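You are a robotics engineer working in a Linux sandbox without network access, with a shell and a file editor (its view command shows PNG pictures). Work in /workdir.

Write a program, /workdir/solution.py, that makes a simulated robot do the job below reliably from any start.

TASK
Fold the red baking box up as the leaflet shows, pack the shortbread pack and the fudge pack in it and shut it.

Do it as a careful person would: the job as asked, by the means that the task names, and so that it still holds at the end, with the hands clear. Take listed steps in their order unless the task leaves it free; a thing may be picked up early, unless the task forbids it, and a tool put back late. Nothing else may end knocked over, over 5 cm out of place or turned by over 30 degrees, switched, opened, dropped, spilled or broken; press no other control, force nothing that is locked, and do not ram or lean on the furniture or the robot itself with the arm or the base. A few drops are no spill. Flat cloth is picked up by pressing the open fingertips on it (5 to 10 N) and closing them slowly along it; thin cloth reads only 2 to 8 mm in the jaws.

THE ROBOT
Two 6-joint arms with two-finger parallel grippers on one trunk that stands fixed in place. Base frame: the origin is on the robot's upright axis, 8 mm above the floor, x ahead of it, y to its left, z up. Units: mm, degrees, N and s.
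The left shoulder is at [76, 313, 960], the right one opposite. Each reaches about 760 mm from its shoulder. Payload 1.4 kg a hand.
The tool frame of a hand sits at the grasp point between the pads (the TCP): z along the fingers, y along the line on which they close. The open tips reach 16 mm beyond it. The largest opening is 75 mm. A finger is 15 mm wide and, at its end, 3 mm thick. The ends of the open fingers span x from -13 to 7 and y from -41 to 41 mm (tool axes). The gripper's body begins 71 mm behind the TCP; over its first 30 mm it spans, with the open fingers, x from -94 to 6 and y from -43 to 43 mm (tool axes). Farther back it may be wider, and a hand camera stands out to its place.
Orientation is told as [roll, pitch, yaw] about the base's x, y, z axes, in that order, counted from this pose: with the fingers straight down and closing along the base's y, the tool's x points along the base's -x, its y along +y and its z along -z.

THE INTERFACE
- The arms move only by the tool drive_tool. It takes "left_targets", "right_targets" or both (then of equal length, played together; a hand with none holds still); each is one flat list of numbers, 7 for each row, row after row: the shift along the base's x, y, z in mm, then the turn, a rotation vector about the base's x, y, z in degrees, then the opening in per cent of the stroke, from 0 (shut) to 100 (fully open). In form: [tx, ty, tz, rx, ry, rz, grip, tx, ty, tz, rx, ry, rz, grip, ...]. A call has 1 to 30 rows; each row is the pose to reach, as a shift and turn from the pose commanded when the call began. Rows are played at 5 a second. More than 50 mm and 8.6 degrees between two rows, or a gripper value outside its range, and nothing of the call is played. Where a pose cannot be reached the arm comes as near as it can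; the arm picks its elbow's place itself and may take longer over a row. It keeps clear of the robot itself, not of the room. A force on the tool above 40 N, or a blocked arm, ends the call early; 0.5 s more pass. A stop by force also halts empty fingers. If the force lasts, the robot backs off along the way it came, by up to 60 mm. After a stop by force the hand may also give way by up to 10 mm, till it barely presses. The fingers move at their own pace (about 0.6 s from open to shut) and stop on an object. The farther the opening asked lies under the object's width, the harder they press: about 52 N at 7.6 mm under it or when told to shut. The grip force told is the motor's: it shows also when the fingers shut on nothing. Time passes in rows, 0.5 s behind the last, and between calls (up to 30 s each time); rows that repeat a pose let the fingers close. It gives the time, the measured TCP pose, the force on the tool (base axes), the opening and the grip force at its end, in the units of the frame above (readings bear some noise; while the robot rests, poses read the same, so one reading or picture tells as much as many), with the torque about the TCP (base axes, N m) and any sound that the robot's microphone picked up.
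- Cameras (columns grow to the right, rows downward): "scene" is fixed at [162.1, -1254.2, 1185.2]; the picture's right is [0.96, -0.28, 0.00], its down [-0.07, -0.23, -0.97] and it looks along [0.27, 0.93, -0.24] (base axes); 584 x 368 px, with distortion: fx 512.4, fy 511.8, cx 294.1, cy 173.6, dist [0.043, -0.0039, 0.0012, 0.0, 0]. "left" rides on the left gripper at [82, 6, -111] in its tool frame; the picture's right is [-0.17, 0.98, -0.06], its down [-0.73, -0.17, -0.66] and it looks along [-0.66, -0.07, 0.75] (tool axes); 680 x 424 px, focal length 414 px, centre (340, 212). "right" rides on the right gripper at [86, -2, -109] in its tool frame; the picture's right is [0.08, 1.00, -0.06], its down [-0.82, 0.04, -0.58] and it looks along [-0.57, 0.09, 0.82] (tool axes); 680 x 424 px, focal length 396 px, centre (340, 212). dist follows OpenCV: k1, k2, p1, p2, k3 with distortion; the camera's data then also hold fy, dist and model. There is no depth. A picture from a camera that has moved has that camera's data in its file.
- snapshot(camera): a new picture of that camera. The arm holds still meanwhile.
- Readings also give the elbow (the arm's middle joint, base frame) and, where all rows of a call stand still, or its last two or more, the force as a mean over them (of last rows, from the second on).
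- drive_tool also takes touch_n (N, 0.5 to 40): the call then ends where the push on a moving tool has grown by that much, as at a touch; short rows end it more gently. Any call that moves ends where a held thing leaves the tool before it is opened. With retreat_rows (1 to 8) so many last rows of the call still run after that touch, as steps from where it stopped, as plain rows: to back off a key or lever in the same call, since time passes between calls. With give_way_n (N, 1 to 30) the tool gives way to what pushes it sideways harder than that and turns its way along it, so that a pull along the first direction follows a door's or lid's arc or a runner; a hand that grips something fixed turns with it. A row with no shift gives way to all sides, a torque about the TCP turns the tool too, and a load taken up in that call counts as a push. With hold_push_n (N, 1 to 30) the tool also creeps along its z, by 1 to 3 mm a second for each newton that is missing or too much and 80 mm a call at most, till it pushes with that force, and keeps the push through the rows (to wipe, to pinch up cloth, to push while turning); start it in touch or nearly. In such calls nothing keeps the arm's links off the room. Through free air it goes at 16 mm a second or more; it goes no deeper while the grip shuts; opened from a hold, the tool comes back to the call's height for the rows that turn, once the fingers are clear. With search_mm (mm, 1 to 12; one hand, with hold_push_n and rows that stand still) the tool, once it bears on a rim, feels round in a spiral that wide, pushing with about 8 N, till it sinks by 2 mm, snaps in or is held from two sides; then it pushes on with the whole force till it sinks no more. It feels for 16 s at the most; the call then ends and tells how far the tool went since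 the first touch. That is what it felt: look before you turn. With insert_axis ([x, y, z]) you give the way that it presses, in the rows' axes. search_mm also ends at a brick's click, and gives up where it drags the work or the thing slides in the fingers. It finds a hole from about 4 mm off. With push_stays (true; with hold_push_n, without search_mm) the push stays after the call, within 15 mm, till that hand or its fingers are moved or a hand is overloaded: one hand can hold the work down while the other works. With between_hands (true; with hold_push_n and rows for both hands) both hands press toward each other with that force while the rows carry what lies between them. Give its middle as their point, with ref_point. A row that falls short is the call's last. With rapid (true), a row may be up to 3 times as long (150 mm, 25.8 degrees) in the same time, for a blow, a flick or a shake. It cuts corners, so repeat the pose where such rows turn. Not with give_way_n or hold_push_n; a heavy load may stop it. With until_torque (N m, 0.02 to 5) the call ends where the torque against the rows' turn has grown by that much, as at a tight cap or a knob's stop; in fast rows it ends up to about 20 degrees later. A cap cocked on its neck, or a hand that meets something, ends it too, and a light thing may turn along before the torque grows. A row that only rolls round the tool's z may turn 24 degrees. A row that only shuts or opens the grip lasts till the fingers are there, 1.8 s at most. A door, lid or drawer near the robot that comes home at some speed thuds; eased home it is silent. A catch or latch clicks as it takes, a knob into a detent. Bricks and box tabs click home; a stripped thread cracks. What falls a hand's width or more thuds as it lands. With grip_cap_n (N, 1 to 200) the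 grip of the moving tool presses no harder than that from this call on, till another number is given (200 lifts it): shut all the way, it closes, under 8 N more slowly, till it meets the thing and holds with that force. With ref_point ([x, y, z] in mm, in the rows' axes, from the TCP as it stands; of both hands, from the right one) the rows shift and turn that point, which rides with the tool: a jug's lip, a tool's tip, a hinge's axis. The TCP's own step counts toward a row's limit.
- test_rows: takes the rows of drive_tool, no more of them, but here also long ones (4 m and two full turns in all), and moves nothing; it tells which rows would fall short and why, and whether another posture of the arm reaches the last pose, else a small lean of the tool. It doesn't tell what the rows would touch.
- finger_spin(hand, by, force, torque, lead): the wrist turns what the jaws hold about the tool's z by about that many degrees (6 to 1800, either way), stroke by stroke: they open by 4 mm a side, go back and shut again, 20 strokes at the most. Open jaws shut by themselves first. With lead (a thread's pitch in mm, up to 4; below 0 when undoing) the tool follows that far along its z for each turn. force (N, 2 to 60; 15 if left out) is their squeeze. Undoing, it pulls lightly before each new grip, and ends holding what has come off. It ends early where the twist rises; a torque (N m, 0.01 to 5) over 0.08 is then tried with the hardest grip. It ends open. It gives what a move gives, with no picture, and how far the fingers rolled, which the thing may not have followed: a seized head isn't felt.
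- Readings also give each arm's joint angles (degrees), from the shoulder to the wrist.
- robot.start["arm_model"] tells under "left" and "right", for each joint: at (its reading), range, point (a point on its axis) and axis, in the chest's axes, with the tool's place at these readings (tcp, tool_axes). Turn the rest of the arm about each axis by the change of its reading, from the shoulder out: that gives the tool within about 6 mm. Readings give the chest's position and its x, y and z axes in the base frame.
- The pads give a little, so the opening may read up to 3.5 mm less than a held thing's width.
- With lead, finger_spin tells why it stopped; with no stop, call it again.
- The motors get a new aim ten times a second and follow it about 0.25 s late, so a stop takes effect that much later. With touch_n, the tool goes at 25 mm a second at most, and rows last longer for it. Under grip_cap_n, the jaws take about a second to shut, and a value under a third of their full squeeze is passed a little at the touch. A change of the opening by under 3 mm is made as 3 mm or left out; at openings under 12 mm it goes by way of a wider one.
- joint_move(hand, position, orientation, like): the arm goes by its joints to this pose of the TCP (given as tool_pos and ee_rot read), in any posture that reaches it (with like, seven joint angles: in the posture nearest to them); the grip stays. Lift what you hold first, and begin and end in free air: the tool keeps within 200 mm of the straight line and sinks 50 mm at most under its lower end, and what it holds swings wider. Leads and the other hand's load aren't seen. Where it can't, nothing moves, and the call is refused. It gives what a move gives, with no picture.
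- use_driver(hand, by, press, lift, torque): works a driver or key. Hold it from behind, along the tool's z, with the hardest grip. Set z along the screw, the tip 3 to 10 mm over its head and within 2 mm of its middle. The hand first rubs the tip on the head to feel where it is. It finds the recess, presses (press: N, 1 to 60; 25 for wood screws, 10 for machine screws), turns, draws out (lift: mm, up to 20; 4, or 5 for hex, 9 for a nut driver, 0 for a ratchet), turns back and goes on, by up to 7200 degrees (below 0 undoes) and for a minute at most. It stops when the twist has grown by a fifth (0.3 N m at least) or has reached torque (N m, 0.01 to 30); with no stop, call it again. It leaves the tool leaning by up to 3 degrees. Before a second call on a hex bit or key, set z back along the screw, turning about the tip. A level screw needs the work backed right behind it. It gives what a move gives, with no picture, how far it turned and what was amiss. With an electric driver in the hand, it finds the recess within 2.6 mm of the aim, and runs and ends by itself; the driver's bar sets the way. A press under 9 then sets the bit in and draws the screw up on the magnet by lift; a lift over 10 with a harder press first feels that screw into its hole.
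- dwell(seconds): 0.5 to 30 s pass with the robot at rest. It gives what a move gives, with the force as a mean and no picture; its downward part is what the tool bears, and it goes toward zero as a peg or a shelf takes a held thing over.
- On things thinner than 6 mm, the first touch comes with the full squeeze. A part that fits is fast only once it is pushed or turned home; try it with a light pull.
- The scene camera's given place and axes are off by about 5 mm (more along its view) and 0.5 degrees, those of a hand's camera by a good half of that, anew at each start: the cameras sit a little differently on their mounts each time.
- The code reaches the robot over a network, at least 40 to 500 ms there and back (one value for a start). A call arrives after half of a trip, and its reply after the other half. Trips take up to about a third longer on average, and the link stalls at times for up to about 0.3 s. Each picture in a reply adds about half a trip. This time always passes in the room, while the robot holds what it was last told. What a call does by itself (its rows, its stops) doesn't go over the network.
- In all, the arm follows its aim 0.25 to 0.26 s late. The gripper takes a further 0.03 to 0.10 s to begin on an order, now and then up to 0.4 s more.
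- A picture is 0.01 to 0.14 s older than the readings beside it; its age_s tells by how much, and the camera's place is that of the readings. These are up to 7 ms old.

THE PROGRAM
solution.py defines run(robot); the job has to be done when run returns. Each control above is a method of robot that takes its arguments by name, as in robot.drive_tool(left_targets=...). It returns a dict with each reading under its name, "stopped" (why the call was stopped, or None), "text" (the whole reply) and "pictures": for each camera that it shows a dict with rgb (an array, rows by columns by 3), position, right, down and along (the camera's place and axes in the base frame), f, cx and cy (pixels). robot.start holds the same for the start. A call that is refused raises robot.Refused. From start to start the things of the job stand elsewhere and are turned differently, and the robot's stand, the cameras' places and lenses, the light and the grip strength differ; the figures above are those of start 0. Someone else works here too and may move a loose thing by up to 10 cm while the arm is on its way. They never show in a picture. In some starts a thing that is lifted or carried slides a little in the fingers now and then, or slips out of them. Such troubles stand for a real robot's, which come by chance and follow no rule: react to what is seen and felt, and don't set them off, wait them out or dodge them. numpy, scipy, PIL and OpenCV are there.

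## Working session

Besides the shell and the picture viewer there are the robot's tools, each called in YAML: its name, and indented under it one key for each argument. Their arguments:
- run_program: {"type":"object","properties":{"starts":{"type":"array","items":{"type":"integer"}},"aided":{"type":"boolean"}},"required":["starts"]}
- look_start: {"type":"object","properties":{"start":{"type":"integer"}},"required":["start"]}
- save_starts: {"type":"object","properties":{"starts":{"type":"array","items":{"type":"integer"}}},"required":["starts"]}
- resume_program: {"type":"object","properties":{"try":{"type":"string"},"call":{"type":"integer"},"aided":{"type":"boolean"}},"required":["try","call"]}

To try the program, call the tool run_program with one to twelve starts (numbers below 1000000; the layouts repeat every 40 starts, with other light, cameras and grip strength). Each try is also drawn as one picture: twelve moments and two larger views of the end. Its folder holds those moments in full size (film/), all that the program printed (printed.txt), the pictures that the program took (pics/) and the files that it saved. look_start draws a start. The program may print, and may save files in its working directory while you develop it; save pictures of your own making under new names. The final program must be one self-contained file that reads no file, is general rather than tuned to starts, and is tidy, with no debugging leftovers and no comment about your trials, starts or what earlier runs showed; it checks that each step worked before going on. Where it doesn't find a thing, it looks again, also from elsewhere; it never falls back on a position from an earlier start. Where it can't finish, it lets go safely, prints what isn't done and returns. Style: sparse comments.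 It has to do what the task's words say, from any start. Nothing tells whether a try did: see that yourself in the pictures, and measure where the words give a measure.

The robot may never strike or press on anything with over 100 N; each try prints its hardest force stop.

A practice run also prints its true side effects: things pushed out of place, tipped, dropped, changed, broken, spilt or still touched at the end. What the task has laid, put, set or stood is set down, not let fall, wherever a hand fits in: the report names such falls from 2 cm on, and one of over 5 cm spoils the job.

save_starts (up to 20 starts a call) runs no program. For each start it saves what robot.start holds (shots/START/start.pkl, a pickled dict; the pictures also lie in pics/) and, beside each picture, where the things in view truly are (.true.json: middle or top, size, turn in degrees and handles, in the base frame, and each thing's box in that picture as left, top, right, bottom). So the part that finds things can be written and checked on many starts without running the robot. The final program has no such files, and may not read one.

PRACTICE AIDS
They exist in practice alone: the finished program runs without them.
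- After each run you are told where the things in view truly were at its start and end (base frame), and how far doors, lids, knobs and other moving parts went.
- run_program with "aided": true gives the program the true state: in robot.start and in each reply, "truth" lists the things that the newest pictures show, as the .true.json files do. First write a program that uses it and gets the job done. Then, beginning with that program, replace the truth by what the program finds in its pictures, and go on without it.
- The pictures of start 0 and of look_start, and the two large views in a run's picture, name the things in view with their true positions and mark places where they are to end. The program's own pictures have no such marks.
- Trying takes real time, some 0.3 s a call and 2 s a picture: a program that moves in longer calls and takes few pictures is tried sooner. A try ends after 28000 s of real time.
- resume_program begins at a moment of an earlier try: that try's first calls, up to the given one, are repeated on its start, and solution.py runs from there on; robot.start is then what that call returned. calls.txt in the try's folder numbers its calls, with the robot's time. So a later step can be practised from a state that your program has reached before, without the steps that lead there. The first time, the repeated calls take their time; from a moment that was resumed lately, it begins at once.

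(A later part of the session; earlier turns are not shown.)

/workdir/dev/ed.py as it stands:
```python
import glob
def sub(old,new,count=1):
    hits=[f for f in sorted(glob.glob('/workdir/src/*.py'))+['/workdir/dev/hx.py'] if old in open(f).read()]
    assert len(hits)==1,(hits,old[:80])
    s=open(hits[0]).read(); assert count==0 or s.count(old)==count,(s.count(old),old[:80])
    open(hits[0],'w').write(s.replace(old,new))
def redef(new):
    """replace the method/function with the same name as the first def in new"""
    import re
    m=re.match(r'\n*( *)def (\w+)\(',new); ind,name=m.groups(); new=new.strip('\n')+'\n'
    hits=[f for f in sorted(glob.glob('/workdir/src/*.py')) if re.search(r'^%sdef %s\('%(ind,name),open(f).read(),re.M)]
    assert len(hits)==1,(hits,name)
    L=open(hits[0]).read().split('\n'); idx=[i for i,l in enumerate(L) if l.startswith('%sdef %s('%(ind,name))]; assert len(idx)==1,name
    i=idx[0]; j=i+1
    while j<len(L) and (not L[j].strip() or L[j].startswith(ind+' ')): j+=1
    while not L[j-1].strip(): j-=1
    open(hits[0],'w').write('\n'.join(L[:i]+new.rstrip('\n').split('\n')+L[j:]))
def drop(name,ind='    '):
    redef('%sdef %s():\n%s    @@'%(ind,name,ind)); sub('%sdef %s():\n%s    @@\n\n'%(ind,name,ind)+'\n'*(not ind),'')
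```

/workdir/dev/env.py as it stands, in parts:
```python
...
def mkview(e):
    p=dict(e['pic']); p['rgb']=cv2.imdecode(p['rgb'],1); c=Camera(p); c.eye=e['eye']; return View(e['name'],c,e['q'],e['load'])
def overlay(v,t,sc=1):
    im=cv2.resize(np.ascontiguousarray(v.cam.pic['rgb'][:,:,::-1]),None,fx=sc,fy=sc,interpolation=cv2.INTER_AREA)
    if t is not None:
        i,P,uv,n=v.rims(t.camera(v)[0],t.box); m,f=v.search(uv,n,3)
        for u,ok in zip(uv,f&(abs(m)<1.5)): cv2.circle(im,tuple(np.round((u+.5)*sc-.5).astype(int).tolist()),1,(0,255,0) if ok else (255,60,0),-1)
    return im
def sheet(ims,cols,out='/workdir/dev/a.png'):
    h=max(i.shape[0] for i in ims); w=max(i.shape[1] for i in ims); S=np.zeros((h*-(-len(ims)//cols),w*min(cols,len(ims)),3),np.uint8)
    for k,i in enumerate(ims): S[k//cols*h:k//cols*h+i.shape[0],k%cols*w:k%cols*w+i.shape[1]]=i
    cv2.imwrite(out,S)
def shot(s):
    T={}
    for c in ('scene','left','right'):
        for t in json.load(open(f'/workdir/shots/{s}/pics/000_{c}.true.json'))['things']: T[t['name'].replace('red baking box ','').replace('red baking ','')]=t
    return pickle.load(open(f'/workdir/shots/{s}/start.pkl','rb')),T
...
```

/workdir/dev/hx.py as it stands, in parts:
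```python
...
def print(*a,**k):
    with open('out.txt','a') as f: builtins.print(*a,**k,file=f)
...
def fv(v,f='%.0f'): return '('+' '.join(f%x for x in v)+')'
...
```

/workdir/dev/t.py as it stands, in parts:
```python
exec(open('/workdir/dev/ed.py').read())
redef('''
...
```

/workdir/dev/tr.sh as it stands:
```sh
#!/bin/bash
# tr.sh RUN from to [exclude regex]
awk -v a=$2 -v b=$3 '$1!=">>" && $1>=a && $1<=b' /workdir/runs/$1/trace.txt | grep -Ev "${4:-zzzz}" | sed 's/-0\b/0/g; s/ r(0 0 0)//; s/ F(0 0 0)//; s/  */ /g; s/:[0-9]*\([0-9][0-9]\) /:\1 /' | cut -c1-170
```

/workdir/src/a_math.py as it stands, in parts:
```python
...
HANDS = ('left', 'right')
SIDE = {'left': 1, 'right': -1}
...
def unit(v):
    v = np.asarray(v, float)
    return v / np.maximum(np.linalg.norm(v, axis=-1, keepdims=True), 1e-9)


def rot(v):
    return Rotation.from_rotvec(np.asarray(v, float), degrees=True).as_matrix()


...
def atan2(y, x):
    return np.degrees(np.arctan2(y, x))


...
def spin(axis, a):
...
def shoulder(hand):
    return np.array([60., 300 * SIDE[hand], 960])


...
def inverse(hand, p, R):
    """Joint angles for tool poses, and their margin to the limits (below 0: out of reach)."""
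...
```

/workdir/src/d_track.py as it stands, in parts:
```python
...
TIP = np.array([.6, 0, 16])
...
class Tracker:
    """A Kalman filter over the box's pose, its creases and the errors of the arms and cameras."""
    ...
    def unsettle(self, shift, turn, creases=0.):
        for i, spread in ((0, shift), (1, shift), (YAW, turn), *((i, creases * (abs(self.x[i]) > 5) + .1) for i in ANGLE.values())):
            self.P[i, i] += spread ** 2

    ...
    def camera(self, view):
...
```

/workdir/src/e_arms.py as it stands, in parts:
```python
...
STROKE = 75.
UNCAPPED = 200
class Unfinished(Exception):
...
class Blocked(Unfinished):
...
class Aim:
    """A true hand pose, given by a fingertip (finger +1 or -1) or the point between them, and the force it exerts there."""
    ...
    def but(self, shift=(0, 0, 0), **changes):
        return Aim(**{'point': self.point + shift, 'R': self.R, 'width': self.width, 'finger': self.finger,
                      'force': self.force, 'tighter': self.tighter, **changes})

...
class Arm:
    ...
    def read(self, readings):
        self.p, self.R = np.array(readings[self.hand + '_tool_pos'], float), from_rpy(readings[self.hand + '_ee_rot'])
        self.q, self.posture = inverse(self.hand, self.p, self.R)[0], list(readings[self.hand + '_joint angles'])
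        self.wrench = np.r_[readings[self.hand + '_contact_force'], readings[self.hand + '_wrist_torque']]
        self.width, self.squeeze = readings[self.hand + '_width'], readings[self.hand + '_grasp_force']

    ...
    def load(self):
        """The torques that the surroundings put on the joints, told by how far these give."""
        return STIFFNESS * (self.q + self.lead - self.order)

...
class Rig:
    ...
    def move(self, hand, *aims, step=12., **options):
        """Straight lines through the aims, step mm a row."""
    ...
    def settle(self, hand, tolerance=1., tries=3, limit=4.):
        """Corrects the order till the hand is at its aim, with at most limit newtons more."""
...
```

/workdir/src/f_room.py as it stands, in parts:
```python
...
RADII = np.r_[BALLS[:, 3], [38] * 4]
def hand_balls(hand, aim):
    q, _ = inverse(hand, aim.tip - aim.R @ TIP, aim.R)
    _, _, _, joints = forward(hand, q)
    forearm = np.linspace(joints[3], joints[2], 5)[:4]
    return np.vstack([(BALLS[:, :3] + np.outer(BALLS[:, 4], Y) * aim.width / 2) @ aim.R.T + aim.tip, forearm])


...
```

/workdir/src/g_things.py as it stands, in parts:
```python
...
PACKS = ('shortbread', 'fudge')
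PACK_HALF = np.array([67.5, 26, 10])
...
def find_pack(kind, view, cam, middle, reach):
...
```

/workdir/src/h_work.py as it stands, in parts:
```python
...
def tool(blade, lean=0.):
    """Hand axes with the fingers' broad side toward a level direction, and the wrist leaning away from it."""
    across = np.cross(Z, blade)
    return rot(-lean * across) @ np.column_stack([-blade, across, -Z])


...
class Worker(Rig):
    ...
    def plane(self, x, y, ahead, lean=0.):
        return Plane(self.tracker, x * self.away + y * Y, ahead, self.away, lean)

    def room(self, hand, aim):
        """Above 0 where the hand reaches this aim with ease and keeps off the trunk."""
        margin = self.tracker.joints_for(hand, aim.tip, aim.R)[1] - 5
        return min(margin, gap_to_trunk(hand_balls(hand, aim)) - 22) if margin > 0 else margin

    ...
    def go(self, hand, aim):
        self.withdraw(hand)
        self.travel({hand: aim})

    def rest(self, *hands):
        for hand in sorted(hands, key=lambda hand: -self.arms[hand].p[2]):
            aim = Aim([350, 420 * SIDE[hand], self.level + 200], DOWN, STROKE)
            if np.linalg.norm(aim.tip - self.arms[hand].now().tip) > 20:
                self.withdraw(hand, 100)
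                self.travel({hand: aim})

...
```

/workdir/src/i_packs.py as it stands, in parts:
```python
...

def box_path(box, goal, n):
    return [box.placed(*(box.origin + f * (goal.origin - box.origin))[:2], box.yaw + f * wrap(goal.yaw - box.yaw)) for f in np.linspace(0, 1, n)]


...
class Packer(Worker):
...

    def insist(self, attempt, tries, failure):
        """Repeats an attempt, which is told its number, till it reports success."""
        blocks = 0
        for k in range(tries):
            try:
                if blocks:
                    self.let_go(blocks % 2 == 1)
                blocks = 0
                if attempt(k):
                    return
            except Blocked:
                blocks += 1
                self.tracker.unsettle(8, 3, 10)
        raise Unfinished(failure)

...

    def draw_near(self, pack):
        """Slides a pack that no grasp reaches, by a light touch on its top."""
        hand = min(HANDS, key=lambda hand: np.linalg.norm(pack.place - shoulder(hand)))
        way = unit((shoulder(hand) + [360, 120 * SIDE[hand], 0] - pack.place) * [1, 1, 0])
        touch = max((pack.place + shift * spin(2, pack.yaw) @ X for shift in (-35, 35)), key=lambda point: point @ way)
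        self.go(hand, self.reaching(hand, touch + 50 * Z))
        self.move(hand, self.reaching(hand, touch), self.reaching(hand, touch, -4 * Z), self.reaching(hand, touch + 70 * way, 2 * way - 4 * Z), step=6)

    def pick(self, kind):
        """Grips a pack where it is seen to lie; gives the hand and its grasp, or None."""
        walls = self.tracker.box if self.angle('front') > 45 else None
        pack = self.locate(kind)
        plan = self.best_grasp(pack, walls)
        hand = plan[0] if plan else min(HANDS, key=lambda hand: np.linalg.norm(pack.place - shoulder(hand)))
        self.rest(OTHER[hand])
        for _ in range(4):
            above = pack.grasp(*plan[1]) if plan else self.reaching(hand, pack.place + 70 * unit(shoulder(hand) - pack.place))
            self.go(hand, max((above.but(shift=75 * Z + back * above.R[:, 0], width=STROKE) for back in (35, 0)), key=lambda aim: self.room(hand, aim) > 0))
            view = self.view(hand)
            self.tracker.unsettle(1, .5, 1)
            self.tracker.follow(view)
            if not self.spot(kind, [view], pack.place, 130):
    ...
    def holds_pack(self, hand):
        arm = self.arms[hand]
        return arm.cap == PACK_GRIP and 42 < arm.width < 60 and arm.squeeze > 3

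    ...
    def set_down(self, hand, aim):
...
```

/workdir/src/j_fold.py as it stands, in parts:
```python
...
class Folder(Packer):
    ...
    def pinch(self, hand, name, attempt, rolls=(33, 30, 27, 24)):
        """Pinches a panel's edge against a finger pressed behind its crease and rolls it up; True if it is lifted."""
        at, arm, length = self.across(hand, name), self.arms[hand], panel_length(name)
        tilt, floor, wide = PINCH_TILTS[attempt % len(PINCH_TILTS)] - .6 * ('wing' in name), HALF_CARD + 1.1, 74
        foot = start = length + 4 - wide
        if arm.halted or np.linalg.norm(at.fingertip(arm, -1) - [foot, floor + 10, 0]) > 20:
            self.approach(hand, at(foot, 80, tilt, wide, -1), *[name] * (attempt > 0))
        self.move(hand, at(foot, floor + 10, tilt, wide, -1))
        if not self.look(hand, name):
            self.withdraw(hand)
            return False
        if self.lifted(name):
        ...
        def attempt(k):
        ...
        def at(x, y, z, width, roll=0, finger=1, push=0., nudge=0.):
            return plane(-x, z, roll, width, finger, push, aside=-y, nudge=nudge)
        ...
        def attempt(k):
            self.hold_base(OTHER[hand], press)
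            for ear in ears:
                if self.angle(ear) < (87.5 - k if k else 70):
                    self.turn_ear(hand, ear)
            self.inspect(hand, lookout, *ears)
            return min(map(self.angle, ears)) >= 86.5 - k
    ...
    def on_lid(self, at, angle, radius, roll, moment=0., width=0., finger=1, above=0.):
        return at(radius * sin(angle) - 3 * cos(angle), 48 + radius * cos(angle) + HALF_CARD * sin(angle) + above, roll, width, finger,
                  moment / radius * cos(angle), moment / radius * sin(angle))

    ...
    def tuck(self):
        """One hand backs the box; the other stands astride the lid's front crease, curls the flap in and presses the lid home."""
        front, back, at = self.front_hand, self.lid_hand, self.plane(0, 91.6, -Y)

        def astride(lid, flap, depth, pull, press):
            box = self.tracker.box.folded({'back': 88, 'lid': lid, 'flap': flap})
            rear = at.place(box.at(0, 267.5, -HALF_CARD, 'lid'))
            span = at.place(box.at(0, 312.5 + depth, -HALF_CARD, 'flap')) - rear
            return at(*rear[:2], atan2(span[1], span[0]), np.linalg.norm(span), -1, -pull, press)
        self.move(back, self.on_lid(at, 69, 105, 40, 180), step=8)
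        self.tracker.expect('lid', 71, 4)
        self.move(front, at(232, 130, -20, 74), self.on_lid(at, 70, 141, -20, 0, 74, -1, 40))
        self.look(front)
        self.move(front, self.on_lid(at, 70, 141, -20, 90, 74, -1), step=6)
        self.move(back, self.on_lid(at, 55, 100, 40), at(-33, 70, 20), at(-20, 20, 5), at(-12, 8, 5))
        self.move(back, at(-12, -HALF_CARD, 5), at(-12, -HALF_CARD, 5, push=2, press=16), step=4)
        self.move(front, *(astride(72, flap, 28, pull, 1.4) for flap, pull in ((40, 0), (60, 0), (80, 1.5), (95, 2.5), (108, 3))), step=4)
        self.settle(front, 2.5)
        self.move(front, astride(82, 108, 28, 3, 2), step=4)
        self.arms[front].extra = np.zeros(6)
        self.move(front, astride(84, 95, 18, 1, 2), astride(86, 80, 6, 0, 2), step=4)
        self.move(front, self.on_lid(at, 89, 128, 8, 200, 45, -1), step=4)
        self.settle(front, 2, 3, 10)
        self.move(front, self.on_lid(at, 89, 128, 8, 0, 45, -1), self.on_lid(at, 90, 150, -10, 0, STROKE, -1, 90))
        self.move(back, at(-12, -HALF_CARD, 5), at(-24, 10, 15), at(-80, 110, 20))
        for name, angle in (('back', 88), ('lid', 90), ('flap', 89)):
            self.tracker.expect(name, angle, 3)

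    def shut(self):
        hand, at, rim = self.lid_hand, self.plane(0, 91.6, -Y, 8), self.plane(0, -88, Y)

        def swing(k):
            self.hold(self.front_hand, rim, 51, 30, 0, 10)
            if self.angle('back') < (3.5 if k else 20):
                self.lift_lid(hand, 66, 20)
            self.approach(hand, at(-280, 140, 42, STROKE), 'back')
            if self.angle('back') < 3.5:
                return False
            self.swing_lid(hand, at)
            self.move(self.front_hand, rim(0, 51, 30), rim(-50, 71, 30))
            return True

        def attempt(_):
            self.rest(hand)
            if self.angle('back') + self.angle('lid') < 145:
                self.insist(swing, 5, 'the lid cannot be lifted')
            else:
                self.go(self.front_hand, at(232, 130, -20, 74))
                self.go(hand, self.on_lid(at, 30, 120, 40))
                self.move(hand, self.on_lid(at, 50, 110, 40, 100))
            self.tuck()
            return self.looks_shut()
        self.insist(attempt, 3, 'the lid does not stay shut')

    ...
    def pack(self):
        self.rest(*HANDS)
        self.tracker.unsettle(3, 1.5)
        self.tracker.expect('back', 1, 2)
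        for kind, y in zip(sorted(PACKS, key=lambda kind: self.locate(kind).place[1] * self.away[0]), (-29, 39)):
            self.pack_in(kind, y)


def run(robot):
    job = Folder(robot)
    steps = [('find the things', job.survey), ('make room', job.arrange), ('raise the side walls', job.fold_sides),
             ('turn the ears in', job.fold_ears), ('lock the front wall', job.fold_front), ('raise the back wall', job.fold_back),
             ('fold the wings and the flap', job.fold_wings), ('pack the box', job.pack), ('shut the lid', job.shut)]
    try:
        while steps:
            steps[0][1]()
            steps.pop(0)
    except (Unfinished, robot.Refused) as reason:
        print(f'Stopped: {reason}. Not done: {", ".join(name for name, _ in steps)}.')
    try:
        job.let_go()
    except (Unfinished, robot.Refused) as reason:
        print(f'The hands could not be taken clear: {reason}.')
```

```bash
cd /workdir && cat src/b_box.py | sed -n 1,135p
```

```text
# ---------------------------------------------------------------- the box

def both_halves(half):
    return half + [(-x, y) for x, y in half[::-1]]


def blank_panels():
    """name: parent, a point of the crease, the way out across it, outline. The lid lies toward +y."""
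    panels = {
        'base': (None, None, None, both_halves([(86.5, -91.6), (86.5, 91.6)])),
        'front': ('base', (0, -91.6), (0, -1), both_halves([(87.8, -139.6), (87.8, -91.6)])),
        'rim': ('front', (0, -139.6), (0, -1), both_halves([(84, -146.5), (84, -139.6)])),
        'inner': ('rim', (0, -146.5), (0, -1), both_halves([(30, -190.8), (32, -193.8), (65, -193.8), (67, -190.8), (80.9, -190.8), (83.6, -146.5)])),
        'back': ('base', (0, 91.6), (0, 1), both_halves([(86.4, 91.6), (86.4, 139.7)])),
        'lid': ('back', (0, 139.7), (0, 1), both_halves([(82, 139.7), (82, 312.5)])),
        'flap': ('lid', (0, 312.5), (0, 1), both_halves([(77.3, 312.5), (65.4, 352.2)]))}
    for s, side in ((-1, 'left'), (1, 'right')):
        for name, parent, point, out, outline in (
                ('side', 'base', (86.5, 0), (1, 0), [(86.5, -88.1), (134.2, -88.1), (134.2, 88.1), (86.5, 88.1)]),
                ('front ear', side + ' side', (111, -88.1), (0, -1), [(89.3, -146.6), (122.3, -146.6), (132.3, -126.8), (132.3, -88.1), (89.3, -88.1)]),
                ('back ear', side + ' side', (111, 88.1), (0, 1), [(89.3, 88.1), (132.3, 88.1), (132.3, 124.2), (122.2, 144.2), (89.3, 144.2)]),
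                ('wing', 'lid', (82, 240), (1, 0), [(82, 146), (93, 149.4), (104.4, 160.3), (113.5, 174.3), (121.7, 190.5), (121.7, 290.5), (82, 306.1)])):
            panels[f'{side} {name}'] = (parent, (s * point[0], point[1]), (s * out[0], out[1]), [(s * x, y) for x, y in outline[::s]])
    return panels


PANELS = blank_panels()
CREASES = list(PANELS)[1:]
SLOTS = [[(s * x, y) for x, y in [(31, -86), (31, -81.4), (66.5, -81.4), (66.5, -86)][::s]] for s in (-1, 1)]
HALF_CARD = 1.5


def label_blank():
    labels = np.full((2400, 1200), -1, np.int8)
    for value, outline in [(i, panel[3]) for i, panel in enumerate(PANELS.values())] + [(-1, slot) for slot in SLOTS]:
        cv2.fillPoly(labels, [np.round((np.array(outline) + [150, 220]) * 4).astype(np.int32)], value)
    return labels


LABELS = label_blank()


def panel_at(flat):
    return LABELS[np.clip((flat[..., 1] + 220) * 4 + .5, 0, 2399).astype(int), np.clip((flat[..., 0] + 150) * 4 + .5, 0, 1199).astype(int)]


def edge_samples(outline, step=4.):
    points, normals = [], []
    corners = np.c_[outline, np.zeros(len(outline))]
    for a, b in zip(corners, np.roll(corners, -1, 0)):
        length = np.linalg.norm(b - a)
        if length > 8:
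            for s in np.linspace(3, length - 3, int(length / step)):
                points.append(a + (b - a) * s / length)
                normals.append(np.cross(b - a, Z) / length)
    return np.reshape(points, (-1, 3)), np.reshape(normals, (-1, 3))


def blank_edges():
    parts = [(i, *edge_samples(panel[3])) for i, panel in enumerate(PANELS.values())] + [(0, *edge_samples(slot)) for slot in SLOTS]
    return np.concatenate([[i] * len(p) for i, p, _ in parts]), np.vstack([p for _, p, _ in parts]), np.vstack([n for _, _, n in parts])


EDGE_PANEL, EDGE_POINT, EDGE_NORMAL = blank_edges()
EDGE_CUT = panel_at(EDGE_POINT + .7 * EDGE_NORMAL) < 0


def hangs_on(name, crease):
    return name is not None and (name == crease or hangs_on(PANELS[name][0], crease))


HANGS = np.array([[hangs_on(name, crease) for crease in CREASES] for name in PANELS])


class Box:
    """The box at a pose (origin in the middle of the base's card) with given crease angles."""

    def __init__(self, origin, R, angles):
        self.origin, self.R, self.angle = np.array(origin, float), R, dict(angles)
        self.frames = {'base': (R, self.origin)}
        for name in CREASES:
            parent, point, out, _ = PANELS[name]
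            point = np.array([*point, 0.])
            fold = spin(1, -out[0] * self.angle[name]) if out[0] else spin(0, out[1] * self.angle[name])
            Rp, op = self.frames[parent]
            self.frames[name] = (Rp @ fold, op + Rp @ (point - fold @ point))

    @property
    def yaw(self):
        return atan2(self.R[1, 0], self.R[0, 0])

    def folded(self, angles):
        return Box(self.origin, self.R, {**self.angle, **angles})

    def placed(self, x, y, yaw):
        return Box([x, y, self.origin[2]], spin(2, yaw), self.angle)

    def at(self, x, y, z=0., panel='base'):
        R, o = self.frames[panel]
        return o + R @ [x, y, z]

    def crease(self, name):
        """Its middle, the way out across it in the parent's plane, and its axis."""
        parent, point, out, _ = PANELS[name]
        R = self.frames[parent][0]
        return self.at(*point, panel=parent), R @ [*out, 0], R @ [out[1], -out[0], 0]

    def first_hit(self, eye, points):
        """How far along each ray from eye to points (1: at the point) the first card face lies."""
        nearest = np.full(len(points), np.inf)
        for i, (R, o) in enumerate(self.frames.values()):
            e, d = (eye - o) @ R, (points - eye) @ R
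            t = (np.sign(e[2]) * HALF_CARD - e[2]) / np.where(abs(d[:, 2]) < 1e-6, 1e-6, d[:, 2])
            hit = (t > 0) & (panel_at(e + d * t[:, None]) == i)
            nearest = np.where(hit, np.minimum(nearest, t), nearest)
        return nearest

    def edges(self, eye):
        """Samples along the rims of the faces turned to the eye: points, outward normals, face normals."""
        R, o = (np.array(v)[EDGE_PANEL] for v in zip(*self.frames.values()))
        points = np.einsum('nij,nj->ni', R, EDGE_POINT) + o
        face = R[:, :, 2] * np.sign(((eye - points) * R[:, :, 2]).sum(1))[:, None]
        return points + HALF_CARD * face, np.einsum('nij,nj->ni', R, EDGE_NORMAL), face

    def shadow(self, eye, half, step):
        """What the box covers of its level as seen from eye, on a grid about its origin."""
        n = round(half / step)
        cover = np.zeros((2 * n + 1, 2 * n + 1), np.uint8)
        for (R, o), panel in zip(self.frames.values(), PANELS.values()):
            rays = np.array(panel[3]) @ R[:, :2].T + o - eye
            spots = eye - self.origin + rays * (self.origin[2] - eye[2]) / np.minimum(rays[:, 2:], -20)
            cv2.fillPoly(cover, [np.round((spots[:, 1::-1] / step + n) * 8).astype(np.int32)], 1, shift=3)
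        return cover
```

```bash
cd /workdir && sed -n '450,462p' runs/080_start73/calls.txt | cut -c1-260; cat runs/080_start73/printed.txt | head -20 | cut -c1-300; ls runs/080_start73/film; tail -12 runs/080_start73/trace.txt | cut -c1-250
```

```text
450 895.9 s drive_tool
451 897.0 s drive_tool
452 898.0 s drive_tool
453 900.2 s drive_tool
454 902.6 s drive_tool
455 904.6 s drive_tool
456 906.3 s drive_tool
457 907.3 s drive_tool
458 908.5 s drive_tool
459 910.1 s drive_tool
00_0s.png
01_44s.png
02_82s.png
03_106s.png
04_152s.png
05_215s.png
06_304s.png
07_428s.png
08_590s.png
09_693s.png
10_813s.png
11_910s.png
452 settle:732 r (-1 -25 97) e(-1 1 3) r(0 0 0) F(1 4 1) |7 w48/2  flap=117 lid=72
453 tuck:1681 r (3 -20 83) e(3 12 11) r(3 -1 0) F(1 2 0) |3 w48/2  flap=128 lid=74
454 tuck:1683 r (3 -15 91) e(3 18 28) r(7 0 -0) F(0 0 -16) |11 w50/16  flap=124 lid=70
455 tuck:1684 r (2 -10 102) e(2 26 50) r(10 1 -0) F(0 -0 -25) |19 w51/31  lid=65
456 settle:732 r (-2 -10 95) e(-2 26 43) r(8 1 0) F(2 -3 -42) |30 w52/51  lid=66
>> {'right hand out of reach, approached as far as the arm can': 'row 1 (row 1: the arm would meet the other arm; short by 4.0 mm and 1.0 degrees)'}
457 settle:732 r (-1 -36 96)   F(0 -7 -43) |34 w52/51 
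>> stopped in row 2 (right hand): the force on the tool passed its limit at 69 N (the readings are from after the stop); the commanded pose is now the measured one
458 let_go:1073 r (1 -57 53)   F(-2 -1 0) |2 w75/0  flap=88 LBE=90 lid=92 RBE=90
>> {'left hand out of reach, approached as far as the arm can': 'row 4 (row 4: the arm would meet the other arm; short by 18.0 mm and 0.0 degrees)'}
459 withdraw:945 l (-1 104 33)   F(1 -0 2) |3 w0/39 
>> FAILED 459 shut the lid does not stay shut
```

```bash
cd /workdir && dev/tr.sh 080_start77 14 80 | grep -E "draw_near|spot|look" | head -50; for r in 078_start54 079_start64 080_start80; do echo $r; grep -B1 -A6 "draw_near:" runs/$r/trace.txt | grep -E "draw_near:|spot" | cut -c1-150; done
```

```text
14 spot#10 shortbread survey:10 (-12 -1 1) (693 124 749)
14 spot#10 fudge survey:10 (-7 1 1) (419 -684 749)
22 spot#14 fudge locate:26 (-5 2 1) (343 -690 749)
24 look#15 l arrange:22 (-6 0 -2 0)
25 look#16 r arrange:22 (-6 1 -2 0)
36 look#17 l arrange:22 (-7 2 -3 -1)
37 look#18 r arrange:22 (-6 0 -4 0)
39 look#19 l arrange:22 (-7 -1 -4 0)
40 look#20 r arrange:22 (-7 -2 -4 0)
50 look#21 l arrange:22 (-6 1 -4 0)
51 look#22 r arrange:22 (-6 -1 -4 0)
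54 spot#23 shortbread pick:72 (-8 2 1) (693 124 749)
56 draw_near:57 l (-253 -167 4) e(10 2 -15) r(0 -2 -1) F(2 -2 -1) |7 w0/43 
59 spot#24 shortbread pick:72 (-7 -3 0) (693 124 749)
61 draw_near:57 l (-255 -163 4) e(10 1 -15) r(0 -2 -1) F(3 -2 -1) |7 w0/44 
64 spot#25 shortbread pick:72 (-7 -3 0) (693 124 749)
66 draw_near:57 l (-254 -163 4) e(10 1 -15) r(0 -2 0) F(3 -2 -1) |6 w0/41 
69 spot#26 shortbread pick:72 (-7 -2 0) (693 124 749)
71 draw_near:57 l (-255 -164 3) e(9 1 -15) r(0 -2 0) F(2 -2 -1) |5 w0/44 
74 spot#27 shortbread pick:72 (-8 -2 0) (693 124 749)
76 draw_near:57 l (-255 -164 4) e(9 2 -15) r(0 -2 -1) F(3 -2 -1) |7 w0/44 
79 spot#28 shortbread pick:72 (-7 -3 0) (693 124 749)
078_start54
53 draw_near:1146 r (191 -383 24) e(4 -4 5) r(-1 -1 0) F(-2 1 -4) |5 w0/34 
56 spot#22 fudge pick:1161 (-9 -8 -0) (626 -423 755)
079_start64
48 draw_near:1157 r (189 -319 3) e(-11 1 -15) r(0 2 0) F(-3 -1 -0) |2 w0/42 
51 spot#20 shortbread pick:1172 (-6 6 0) (589 -199 759)
080_start80
82 draw_near:1157 r (250 -220 25) e(5 2 6) r(0 -1 0) F(-2 -1 -4) |6 w0/36 
85 spot#24 fudge pick:1172 (-4 4 0) (680 -247 742)
```

```bash
cd /workdir && export OMP_NUM_THREADS=1 && cat dev/env.py | head -30; sed -n 1,100p src/a_math.py; ls shots | wc -l; for r in 078_start54 079_start64 080_start80; do echo $r; grep -E "spot#" runs/$r/trace.txt | head -9 | cut -c1-100; done
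```

```text
import glob,pickle,sys,json
for _f in sorted(glob.glob('/workdir/src/*.py')): exec(compile(open(_f).read(),_f,'exec'))
exec(open('/workdir/dev/hx.py').read()); from builtins import print
def rundir(n=''): return sorted(glob.glob('/workdir/runs/%s*'%n))[-1]
def runlog(n=''): return pickle.load(open(rundir(n)+'/log.pkl','rb'))
def mkview(e):
    p=dict(e['pic']); p['rgb']=cv2.imdecode(p['rgb'],1); c=Camera(p); c.eye=e['eye']; return View(e['name'],c,e['q'],e['load'])
def overlay(v,t,sc=1):
    im=cv2.resize(np.ascontiguousarray(v.cam.pic['rgb'][:,:,::-1]),None,fx=sc,fy=sc,interpolation=cv2.INTER_AREA)
    if t is not None:
        i,P,uv,n=v.rims(t.camera(v)[0],t.box); m,f=v.search(uv,n,3)
        for u,ok in zip(uv,f&(abs(m)<1.5)): cv2.circle(im,tuple(np.round((u+.5)*sc-.5).astype(int).tolist()),1,(0,255,0) if ok else (255,60,0),-1)
    return im
def sheet(ims,cols,out='/workdir/dev/a.png'):
    h=max(i.shape[0] for i in ims); w=max(i.shape[1] for i in ims); S=np.zeros((h*-(-len(ims)//cols),w*min(cols,len(ims)),3),np.uint8)
    for k,i in enumerate(ims): S[k//cols*h:k//cols*h+i.shape[0],k%cols*w:k%cols*w+i.shape[1]]=i
    cv2.imwrite(out,S)
def shot(s):
    T={}
    for c in ('scene','left','right'):
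        for t in json.load(open(f'/workdir/shots/{s}/pics/000_{c}.true.json'))['things']: T[t['name'].replace('red baking box ','').replace('red baking ','')]=t
    return pickle.load(open(f'/workdir/shots/{s}/start.pkl','rb')),T
def truepose(T):
    c=np.array(T['box']['centre']); L={'lid flap':(0,332.2),'lid':(0,226.3),'inner wall':(0,-170),'left lid wing':(-100.7,229.5),'right lid wing':(100.7,229.5),'box':(0,0),'wall top':(0,-143.1),'front wall':(0,-115.7),'back wall':(0,115.7),'left side':(-110.7,0),'right side':(110.7,0)}
    a=np.array([complex(*L[k]) for k in L if k in T]); b=np.array([complex(*T[k]['centre'][:2]) for k in L if k in T])
    r=((b-b.mean())*np.conj(a-a.mean())).sum(); r/=abs(r); o=b.mean()-r*a.mean()
    return np.array([o.real,o.imag,(sum(T['box']['foot_top_z'])+c[2])/3]),np.degrees(np.angle(r))
FLAT_=dict.fromkeys(CREASES,0)
def startviews(st): return [View(c,Camera(st['pictures'][c]),inverse(c,np.array(st[c+'_tool_pos']),from_rpy(st[c+'_ee_rot']))[0] if c!='scene' else None) for c in ('scene','left','right')]
def found(s):
import cv2
import numpy as np
from scipy import ndimage
from scipy.optimize import least_squares
from scipy.spatial.transform import Rotation

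HANDS = ('left', 'right')
SIDE = {'left': 1, 'right': -1}
OTHER = {'left': 'right', 'right': 'left'}
X, Y, Z = np.eye(3)
DOWN = np.diag([-1., 1., -1.])


# ---------------------------------------------------------------- geometry

def unit(v):
    v = np.asarray(v, float)
    return v / np.maximum(np.linalg.norm(v, axis=-1, keepdims=True), 1e-9)


def rot(v):
    return Rotation.from_rotvec(np.asarray(v, float), degrees=True).as_matrix()


def rotvec(R):
    return Rotation.from_matrix(R).as_rotvec(degrees=True)


def sin(a):
    return np.sin(np.radians(a))


def cos(a):
    return np.cos(np.radians(a))


def atan2(y, x):
    return np.degrees(np.arctan2(y, x))


def wrap(a):
    return (a + 180) % 360 - 180


def spin(axis, a):
    i, j = (axis + 1) % 3, (axis + 2) % 3
    R = np.eye(3)
    R[i, i] = R[j, j] = cos(a)
    R[j, i] = sin(a)
    R[i, j] = -R[j, i]
    return R


def from_rpy(rpy):
    return Rotation.from_euler('xyz', rpy, degrees=True).as_matrix() @ DOWN


def to_rpy(R):
    return Rotation.from_matrix(R @ DOWN).as_euler('xyz', degrees=True)


# ---------------------------------------------------------------- arm kinematics

LOW = np.array([-148., -88, 16, -88, 2, -118])
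HIGH = np.array([148., 118, 175, 88, 178, 118])


def shoulder(hand):
    return np.array([60., 300 * SIDE[hand], 960])


def forward(hand, q):
    """Tool position and axes, then the axis and a point of every joint."""
    s = SIDE[hand]
    p, R, axes, points = shoulder(hand), np.eye(3), [], []
    for link, axis, angle in (((0, 0, 0), 2, -s * q[0]), ((20, 0, 0), 1, q[1]), ((0, 0, 264), 1, q[2] - 90),
                              ((245, 0, 60), 1, q[3] - 90), ((0, 0, -74), 0, s * (q[4] - 90)), ((0, 0, 0), 2, s * q[5])):
        p = p + R @ link
        axes.append(R[:, axis])
        points.append(p)
        R = R @ spin(axis, angle)
    R = R @ DOWN
    return p + R @ [44, 0, 166.3], R, np.array(axes) * [[-s], [1], [1], [1], [s], [s]], np.array(points)


def inverse(hand, p, R):
    """Joint angles for tool poses, and their margin to the limits (below 0: out of reach)."""
    s = SIDE[hand]
    t, x = R[..., 2], R[..., 0]
    w = p - 166.3 * t - 44 * x - shoulder(hand)
    az = atan2(w[..., 1], w[..., 0])
    (tu, tn), (xu, xn) = ((v[..., 0] * cos(az) + v[..., 1] * sin(az), v[..., 1] * cos(az) - v[..., 0] * sin(az)) for v in (t, x))
    pitch, lean = atan2(tu, t[..., 2]) % 360, atan2(tn, np.hypot(tu, t[..., 2]))
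    r, z = np.hypot(w[..., 0], w[..., 1]) - 74 * sin(pitch) - 20, w[..., 2] - 74 * cos(pitch)
    span = np.hypot(r, z)
    bend = np.degrees(np.arccos(np.clip((span ** 2 - 264 ** 2 - 252.24 ** 2) / (2 * 264 * 252.24), -1, 1)))
    q2, q3 = atan2(r, z) - atan2(252.24 * sin(bend), 264 + 252.24 * cos(bend)), bend + 13.76
    roll = atan2((xu * sin(pitch) + x[..., 2] * cos(pitch)) * sin(lean) - xn * cos(lean), xu * cos(pitch) - x[..., 2] * sin(pitch))
    q = np.stack([-s * az, q2, q3, pitch - q2 - q3, 90 + s * lean, s * roll], -1)
    return q, np.minimum(np.minimum(q - LOW, HIGH - q).min(-1), (516.2 - span) / 2)
40
078_start54
14 spot#10 shortbread survey:1099 (-8 -9 -0) (651 366 755)
14 spot#10 fudge survey:1099 (-13 -8 0) (674 -435 755)
>> 46 spot#19 fudge pick:1161 (20 84 -8) (674 -435 755)
49 spot#20 fudge pick:1161 (-9 -10 0) (674 -435 755)
51 spot#21 fudge pick:1161 (-9 -10 0) (674 -435 755)
56 spot#22 fudge pick:1161 (-9 -8 -0) (626 -423 755)
58 spot#23 fudge pick:1161 (-1 -11 -0) (626 -423 755)
70 spot#24 fudge clear_away:1237 (9 -11 0) (636 -192 755)
446 spot#75 fudge pick:1161 (-8 -6 0) (636 -192 755)
079_start64
14 spot#10 shortbread survey:1110 (-8 5 0) (656 -270 759)
14 spot#10 fudge survey:1110 (-9 3 0) (554 484 759)
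46 spot#19 shortbread pick:1172 (-6 2 0) (656 -270 759)
51 spot#20 shortbread pick:1172 (-6 6 0) (589 -199 759)
54 spot#21 shortbread pick:1172 (-5 5 0) (589 -199 759)
68 spot#22 shortbread clear_away:1249 (-4 4 0) (422 -404 759)
413 spot#70 shortbread pick:1172 (-7 7 0) (422 -404 759)
428 spot#72 shortbread pack_in:1349 (-4 5 0) (392 -59 762)
431 spot#73 fudge pick:1172 (-9 4 0) (554 484 759)
080_start80
14 spot#10 shortbread survey:1110 (-8 1 -0) (393 477 742)
14 spot#10 fudge survey:1110 (-7 2 0) (668 -286 742)
17 spot#11 fudge pick:1172 (-2 -3 0) (668 -286 742)
58 spot#20 shortbread pick:1172 (-8 1 -0) (393 477 742)
72 spot#21 shortbread clear_away:1249 (3 3 0) (578 206 742)
77 spot#22 fudge pick:1172 (-5 5 0) (720 -233 742)
80 spot#23 fudge pick:1172 (-5 1 0) (720 -233 742)
85 spot#24 fudge pick:1172 (-4 4 0) (680 -247 742)
87 spot#25 fudge pick:1172 (-3 4 0) (680 -247 742)
```

```bash
cd /workdir && cat dev/dry.py
```

```text
exec(open('/workdir/dev/env.py').read())
import traceback,collections
from multiprocessing import Pool
E=pickle.load(open('/workdir/dev/edges.pkl','rb'))
TI=Table.__init__
class M:
    class Refused(Exception): pass
    def __init__(m,st): m.start=st; m.cur=dict(st,stopped=None); m.n=m.rows=0
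    def drive_tool(m,**k):
        m.n+=1
        for h in HANDS:
            if h+'_targets' in k:
                p0=np.array(m.cur[h+'_tool_pos']); R0=from_rpy(m.cur[h+'_ee_rot']); rows=np.reshape(k[h+'_targets'],(-1,7)); m.rows+=len(rows); last=np.zeros(7)
                for r in rows:
                    assert np.linalg.norm(r[:3]-last[:3])<50 and np.linalg.norm(rotvec(rot(r[3:6])@rot(last[3:6]).T))<8.6; last=r
                m.cur[h+'_tool_pos']=p0+r[:3]; m.cur[h+'_ee_rot']=to_rpy(rot(r[3:6])@R0); m.cur[h+"_width"]=r[6]*.75; m.cur[h+'_grasp_force']=8*(k.get('grip_cap_n') in (10,13) or abs(r[6]*.75-19)<.01)
        return {k:v for k,v in m.cur.items() if k.startswith(('left_','right_')) or k=='stopped'}
on=Arm.now; oo=Arm.orders
Arm.now=lambda arm,finger=0: Aim(arm.aim.tip+arm.aim.R[:,1]*finger*arm.aim.width/2,arm.aim.R,arm.aim.width,finger) if arm.aim else on(arm,finger)
def orders(arm,aims): arm.path=aims; return oo(arm,aims)
Arm.orders=orders; Tracker.follow=lambda *a:1
class D(Folder):
    def view(s,*a): s.pics+=1
    def look(s,*a): s.pics+=1; s.tracker.x[ANGLE['back']]+=5*('back' in a); s.clicks+=1; return True
    def spot(s,kind,*a): s.packs[kind]=s.tp[kind]; return s.angle("lid")<80
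    def pinch(s,h,n,*a): s.tracker.x[ANGLE[n]]+=5*('wing' in n); return super().pinch(h,n,*a)
    def holds_pack(s,h): return abs(s.arms[h].grip-22)<.01
    def pick(s,kind): s.kind=kind; r=super().pick(kind); s.notes.append('%s%s'%(kind[0],r and (r[0][0],*r[1][1:]))); s.form=r and r[1]; return r
    def draw_near(s,p):
        super().draw_near(p); h=min(HANDS,key=lambda hand: np.linalg.norm(p.place-shoulder(hand))); s.tp[s.kind]=Pack(p.place+55*unit((shoulder(h)+[360,120*SIDE[h],0]-p.place)*[1,1,0]),p.yaw); s.notes.append('draw')
    def set_down(s,h,aim): super().set_down(h,aim); b=unit(-aim.R[:,0]*[1,1,0]); s.tp[s.kind]=Pack(np.r_[(aim.point-b*s.form[3])[:2],s.level+20],atan2(b[1],b[0])); s.notes.append('>'+fv(aim.point[:2])*int(s.angle('front')<45))
    def slide(s,path,spots): super().slide(path,spots); s.notes.append('slide%s'%list(spots.values()))
    def play(s,orders,**k):
        f=[x for x in traceback.extract_stack() if '/src/' in x.filename and x.name not in('move','travel','go','approach','withdraw','settle')][-1]; tag='%s:%d'%(f.name,f.lineno)
        b=s.tracker.box; big=RADII>10.5; n=len(next(iter(orders.values())))
        for i in sorted({*range(0,n,2),n-1}):
            A={h:s.arms[h].path[i] if h in orders else s.arms[h].now() for h in HANDS}; B={h:hand_balls(h,A[h]) for h in HANDS}
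            for h in orders:
                q,mg=s.tracker.joints_for(h,A[h].tip,A[h].R); o=orders[h][i][0]; j=np.minimum(q-LOW,HIGH-q).argmin()+1
                d={'trunk':(gap_to_trunk(hand_balls(h,(lambda p,R,*_:Aim(p+R@TIP,R,A[h].width))(*forward(h,o)))),52),'hand':(gap_between(*B.values()),45),'table':((B[h][:,2]-RADII)[big].min()-s.level,8),'j%d'%j:(mg,3),'leaf':(gap_to_block(B[h],s.L['centre'],spin(2,s.L['yaw']),np.array(s.L['size'])/2),10),'order':(np.minimum(o-LOW,HIGH-o).min(),0)}
                for kk,(v,lim) in d.items():
                    if v<lim: s.bad[tag+' '+kk]=min(s.bad.get(tag+' '+kk,99),v)
        return super().play(orders,**k)
def one(a):
    s,edge,steps=a; st,T=shot(s); g=D(M(st)); g.pics=0; g.L=T.get('leaflet',dict(centre=[2000,0,0],yaw=0,size=[1,1,1])); g.notes=[]; g.bad={}; o,yaw=truepose(T); g.tracker.x[PLACE]=o; g.tracker.x[YAW]=yaw
    g.tp={k:Pack(np.r_[T[k+' pack']['centre'][:2],o[2]+18.5],T[k+' pack']['yaw']) for k in PACKS}
    G=globals(); G['find_blank']=lambda *a:True; Table.find_edge=lambda *a:edge or E[s]; Table.looks_bare=lambda *a:True; Table.__init__=lambda t,tr,v:TI(t,tr,[]); G['mount_error']=lambda *a:(np.zeros(3),0)
    try:
        for st_ in steps:
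            if st_=='skip':
                for n in CREASES: g.tracker.expect(n,0 if n in('back','lid') else 90,1)
            elif st_=='jump': g.tracker.x[[0,1,YAW]]=*g.goal.origin[:2],g.goal.yaw; g.bad={}
            else: getattr(g,st_)()
    except Unfinished as e: g.notes.append('FAILED %s'%e)
    return g.notes,g.bad,(g.robot.n,g.robot.rows,g.pics)
if __name__=='__main__':
    if sys.argv[1]=='fold': J=[(s,e,['survey','jump']+[x for x in STEPS[2:] if x!='pack']) for s in(11,) for e in eval(sys.argv[2])]; N=['%d/%d'%j[1] for j in J]
    else: J=[(s,None,['survey','arrange','skip','pack']) for s in eval(sys.argv[2])]; N=[j[0] for j in J]
    W=collections.defaultdict(list)
    for n,(notes,bad,c) in zip(N,Pool(2).map(one,J,1)):
        print(n,' '.join(notes).replace("'",'').replace(', ',',') or c)
        for k,v in bad.items(): W[k].append('%s:%.0f'%(n,v))
    for k,v in W.items(): print(k,*v[:8],'+%d'%(len(v)-8) if len(v)>8 else '')
```

```bash
cd /workdir && export OMP_NUM_THREADS=1 && cat > dev/t1.py <<'E'
exec(open('/workdir/dev/env.py').read())
for lev in (730,750):
  for kind,leans in (('flat',(30,38,44,48)),('side',(40,48,54,58,62))):
    for lean in leans:
        for sg in ((1,) if kind=='flat' else (1,-1)):
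            R=tool(X,lean) if kind=='flat' else rot(-lean*Y)@tool(sg*Y)
            best=None
            for r in range(600,860,2):
                a=Aim(shoulder('left')*[1,1,0]+[r,0,lev+8],R,0)
                q,m=inverse('left',a.tip-a.R@TIP,a.R)
                if m>5: best=(r,q,a)
            r,q,a=best; b=hand_balls('left',a)
            print(lev,kind,lean,sg,'reach',r,'clear %.0f'%((b[:,2]-RADII)[RADII>10.5].min()-lev),fv(q))
for s in range(40):
    st,T=shot(s)
    for k in PACKS:
        t=T[k+' pack']; d=min((np.linalg.norm((t['centre']-shoulder(h))[:2]),h) for h in HANDS)
        if d[0]>590:
            v=t['centre']-shoulder(d[1]); print(s,k,fv(t['centre']),'d=%.0f'%d[0],'rel yaw %.0f'%((t['yaw']-atan2(v[1],v[0])+90)%180-90))
E
python3 dev/t1.py
```

```text
730 flat 30 1 reach 614 clear 52 (-0 76 38 36 90 0)
730 flat 38 1 reach 648 clear 40 (-0 78 37 27 90 -0)
730 flat 44 1 reach 672 clear 24 (-0 80 37 20 90 0)
730 flat 48 1 reach 686 clear 13 (-0 81 37 14 90 0)
730 side 40 1 reach 688 clear 34 (-4 82 37 22 87 87)
730 side 40 -1 reach 688 clear 34 (4 82 37 22 93 -87)
730 side 48 1 reach 712 clear 26 (-4 84 37 11 87 87)
730 side 48 -1 reach 712 clear 26 (4 84 37 11 93 -87)
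730 side 54 1 reach 726 clear 16 (-4 87 37 2 86 87)
730 side 54 -1 reach 726 clear 16 (4 87 37 2 94 -87)
730 side 58 1 reach 734 clear 10 (-4 89 37 -3 86 88)
730 side 58 -1 reach 734 clear 10 (4 89 37 -3 94 -88)
730 side 62 1 reach 740 clear 3 (-4 90 37 -9 86 88)
730 side 62 -1 reach 740 clear 3 (4 90 37 -9 94 -88)
750 flat 30 1 reach 612 clear 52 (-0 73 39 38 90 0)
750 flat 38 1 reach 648 clear 40 (-0 76 37 30 90 -0)
750 flat 44 1 reach 670 clear 24 (-0 76 39 21 90 0)
750 flat 48 1 reach 686 clear 13 (-0 78 37 16 90 0)
750 side 40 1 reach 688 clear 34 (-4 79 38 23 87 87)
750 side 40 -1 reach 688 clear 34 (4 79 38 23 93 -87)
750 side 48 1 reach 712 clear 26 (-4 81 39 12 87 87)
750 side 48 -1 reach 712 clear 26 (4 81 39 12 93 -87)
750 side 54 1 reach 728 clear 16 (-4 84 38 4 86 87)
750 side 54 -1 reach 728 clear 16 (4 84 38 4 94 -87)
750 side 58 1 reach 736 clear 10 (-4 86 38 -2 86 88)
750 side 58 -1 reach 736 clear 10 (4 86 38 -2 94 -88)
750 side 62 1 reach 744 clear 3 (-4 88 37 -7 86 88)
750 side 62 -1 reach 744 clear 3 (4 88 37 -7 94 -88)
0 fudge (668 -286 742) d=608 rel yaw -56
1 fudge (666 241 758) d=609 rel yaw 45
10 fudge (654 -296 756) d=594 rel yaw 36
14 shortbread (651 366 755) d=595 rel yaw 32
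14 fudge (674 -435 755) d=629 rel yaw -77
24 shortbread (656 -270 759) d=597 rel yaw -85
29 shortbread (680 261 741) d=621 rel yaw -29
32 fudge (704 -253 752) d=646 rel yaw -16
34 fudge (683 -332 745) d=624 rel yaw -34
37 shortbread (693 124 749) d=657 rel yaw 64
```

```bash
cd /workdir && export OMP_NUM_THREADS=1 && cat > dev/e1.py <<'E'
exec(open('/workdir/dev/ed.py').read())
sub(" - .6 * ('wing' in name)","")
redef('''
    def draw_near(self, pack):
        """Draws in a pack that no grasp reaches: the shut fingers hook over its far edge, or else press on its top."""
        hand = nearer_hand(pack.place)
        across = np.cross(Z, unit((pack.place - shoulder(hand)) * [1, 1, 0]))
        way = unit((shoulder(hand) + [360, 120 * SIDE[hand], 0] - pack.place) * [1, 1, 0])
        rim = 1 / max(abs(way @ spin(2, pack.yaw)) / PACK_HALF)
        top = sorted(pack.place + .7 * (pack.points - pack.place), key=lambda point: np.linalg.norm(point - pack.place + rim * way))
        for point in (pack.place - (rim + 22) * way, pack.place - (rim + 10) * way, *top):
            aim = Aim(point, rot(-52 * across) @ tool(SIDE[hand] * across), 0)
            if self.room(hand, aim.but(shift=-12 * Z)) > 0:
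                self.go(hand, aim.but(shift=70 * Z))
                self.move(hand, aim, aim.but(force=-3.5 * Z), aim.but(shift=80 * way, force=way - 3.5 * Z), step=6)
                return
        raise Unfinished('a pack lies out of reach')
''')
sub("hand = plan[0] if plan else min(HANDS, key=lambda hand: np.linalg.norm(pack.place - shoulder(hand)))","hand = plan[0] if plan else nearer_hand(pack.place)")
sub('''def box_path(box, goal, n):''','''def nearer_hand(point):
    return 'left' if point[1] > 0 else 'right'


def box_path(box, goal, n):''')
redef('''
    def let_go(self):
        """Takes both hands clear; where one is in the other's way, that one goes first."""
        for k in range(6):
            with suppress(Blocked):
                for hand in sorted(HANDS, key=lambda hand: self.arms[hand].p[2], reverse=k % 2 == 0):
                    self.release(hand)
                    self.rest(hand)
                return
        raise Unfinished('the hands are stuck')
''')
sub('''    def let_go(self):''','''    def release(self, hand):
        """Sets down a pack or frees a panel that is still held."""
        arm = self.arms[hand]
        now = arm.now()
        if self.holds_pack(hand):
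            self.set_down(hand, now.but(shift=(self.level + 6 - now.point[2]) * Z))
        elif arm.cap != UNCAPPED or arm.squeeze > 3 and arm.width > 1.5:
            arm.extra = np.zeros(6)
            self.move(hand, *[now.but(tighter=arm.width - arm.grip)] * 3)
            self.move(hand, now.but(width=min(STROKE, arm.width + 40)), grip_cap_n=UNCAPPED)

    def let_go(self):''')
redef('''
    def insist(self, attempt, tries, failure):
        """Repeats an attempt, which is told its number, till it reports success."""
        for k in range(tries):
            try:
                if attempt(k):
                    return
            except Blocked:
                self.tracker.unsettle(8, 3, 10)
                self.let_go()
        raise Unfinished(failure)
''')
sub("import cv2\nimport numpy","from contextlib import suppress\n\nimport cv2\nimport numpy")
sub('''        self.move(front, *(astride(72, flap, 28, pull, 1.4) for flap, pull in ((40, 0), (60, 0), (80, 1.5), (95, 2.5), (108, 3))), step=4)
        self.settle(front, 2.5)
        self.move(front, astride(82, 108, 28, 3, 2), step=4)
        self.arms[front].extra = np.zeros(6)
        self.move(front, astride(84, 95, 18, 1, 2), astride(86, 80, 6, 0, 2), step=4)
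        self.move(front, self.on_lid(at, 89, 128, 8, 200, 45, -1), step=4)
''','''        if not any(map(curl, (3, 2.5, 3.5))):
            raise Blocked('the flap does not go in')
        self.move(front, self.on_lid(at, 89, 128, 8, 200, 45, -1), step=4)
''')
sub('''            return at(*rear[:2], atan2(span[1], span[0]), np.linalg.norm(span), -1, -pull, press)
''','''            return at(*rear[:2], atan2(span[1], span[0]), np.linalg.norm(span), -1, -pull, press)

        def sinks(*aims):
            self.move(front, *aims, step=4)
            arm.extra = np.zeros(6)
            return arm.now(aims[-1].finger).point[2] < aims[-1].point[2] + 7 and arm.squeeze < 10

        def curl(pull):
            self.move(front, *(astride(72, flap, 28, share * pull, 1.4) for flap, share in ((40, 0), (60, 0), (80, .5), (95, .83), (108, 1))), step=4)
            self.settle(front, 3)
            return sinks(astride(82, 108, 28, pull, 2)) and sinks(astride(84, 95, 18, 1, 2), astride(86, 80, 6, 0, 2))
''')
sub('''        front, back, at = self.front_hand, self.lid_hand, self.plane(0, 91.6, -Y)
''','''        front, back, at = self.front_hand, self.lid_hand, self.plane(0, 91.6, -Y)
        arm = self.arms[front]
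''')
sub("self.insist(attempt, 3, 'the lid does not stay shut')","self.insist(attempt, 5, 'the lid does not stay shut')")
sub("print(f'The hands could not be taken clear: {reason}.')","print(f'Stopped: {reason}. Not done: take the hands clear.')")
E
python3 dev/e1.py && cat > dev/t2.py <<'E'
exec(open('/workdir/dev/env.py').read())
import glob
ims=[]
for d in sorted(glob.glob('/workdir/runs/079*')+glob.glob('/workdir/runs/080*')):
    L=pickle.load(open(d+'/log.pkl','rb')); out=[]
    for i,e in enumerate(L):
        if e['by'].startswith(('pack_in','looks_shut','inspect')) and 'post' in e and e['arms'][e['name']][2]>70 and e['by'].startswith('pack_in') or i==len(L)-1 and 'post' in e:
            t=Tracker(); t.x=e['post']; v=mkview(e); cam=t.camera(v)[0]
            for k in PACKS:
                tr=e['truth'][k+' pack']; b=e['truth']['box']
                if np.linalg.norm(np.subtract(tr['centre'],b['centre'])[:2])<70:
                    l,p,y=find_pack(k,v,cam,np.array([*tr['centre'][:2],t.x[2]+18.5]),60)
                    out.append('%s%.2f'%(k[0] if i<len(L)-1 else '_',l))
                    if l<.6 and i<len(L)-1: ims.append(overlay(v,None,.7)); out.append('#%d'%i)
    print(d[-2:],*out)
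sheet(ims,2)
E
python3 dev/t2.py
```

```text
61 f0.86 s0.78 f0.77 _0.38 _0.00
62 f0.81 s0.72 f0.72 _0.38 _0.00
63 s0.70 s0.70 f0.76 _0.38 _0.00
64 s0.76 s0.72 f0.85 _0.40 _0.00
65 f0.76 s0.64 f0.70 _0.37 _0.00
66 f0.78 s0.69 f0.74 _0.37 _0.00
67 s0.63 s0.56 #87 f0.75 _0.40 _0.00
68 f0.79 s0.73 f0.72 _0.40 _0.00
69 f0.76 s0.70 f0.70 _0.39 _0.00
70 f0.80 s0.71 f0.76 _0.38 _0.00
71 s0.74 s0.66 f0.80 _0.41 _0.00
72 f0.82 s0.77 f0.76 _0.38 _0.00
73 s0.63 s0.64 f0.76 _0.00 _0.00
74 f0.83 s0.72 f0.74 _0.38 _0.00
75 f0.80 s0.77 f0.76 _0.40 _0.49
76 s0.67 s0.62 f0.78 _0.39 _0.00
77
78 f0.53 #68 f0.53 #74 f0.58 #80 s0.66 f0.71 _0.00 _0.00
79 s0.74 s0.70 f0.78 _0.38 _0.00
80 f0.80 s0.72 f0.75 _0.39 _0.00
```

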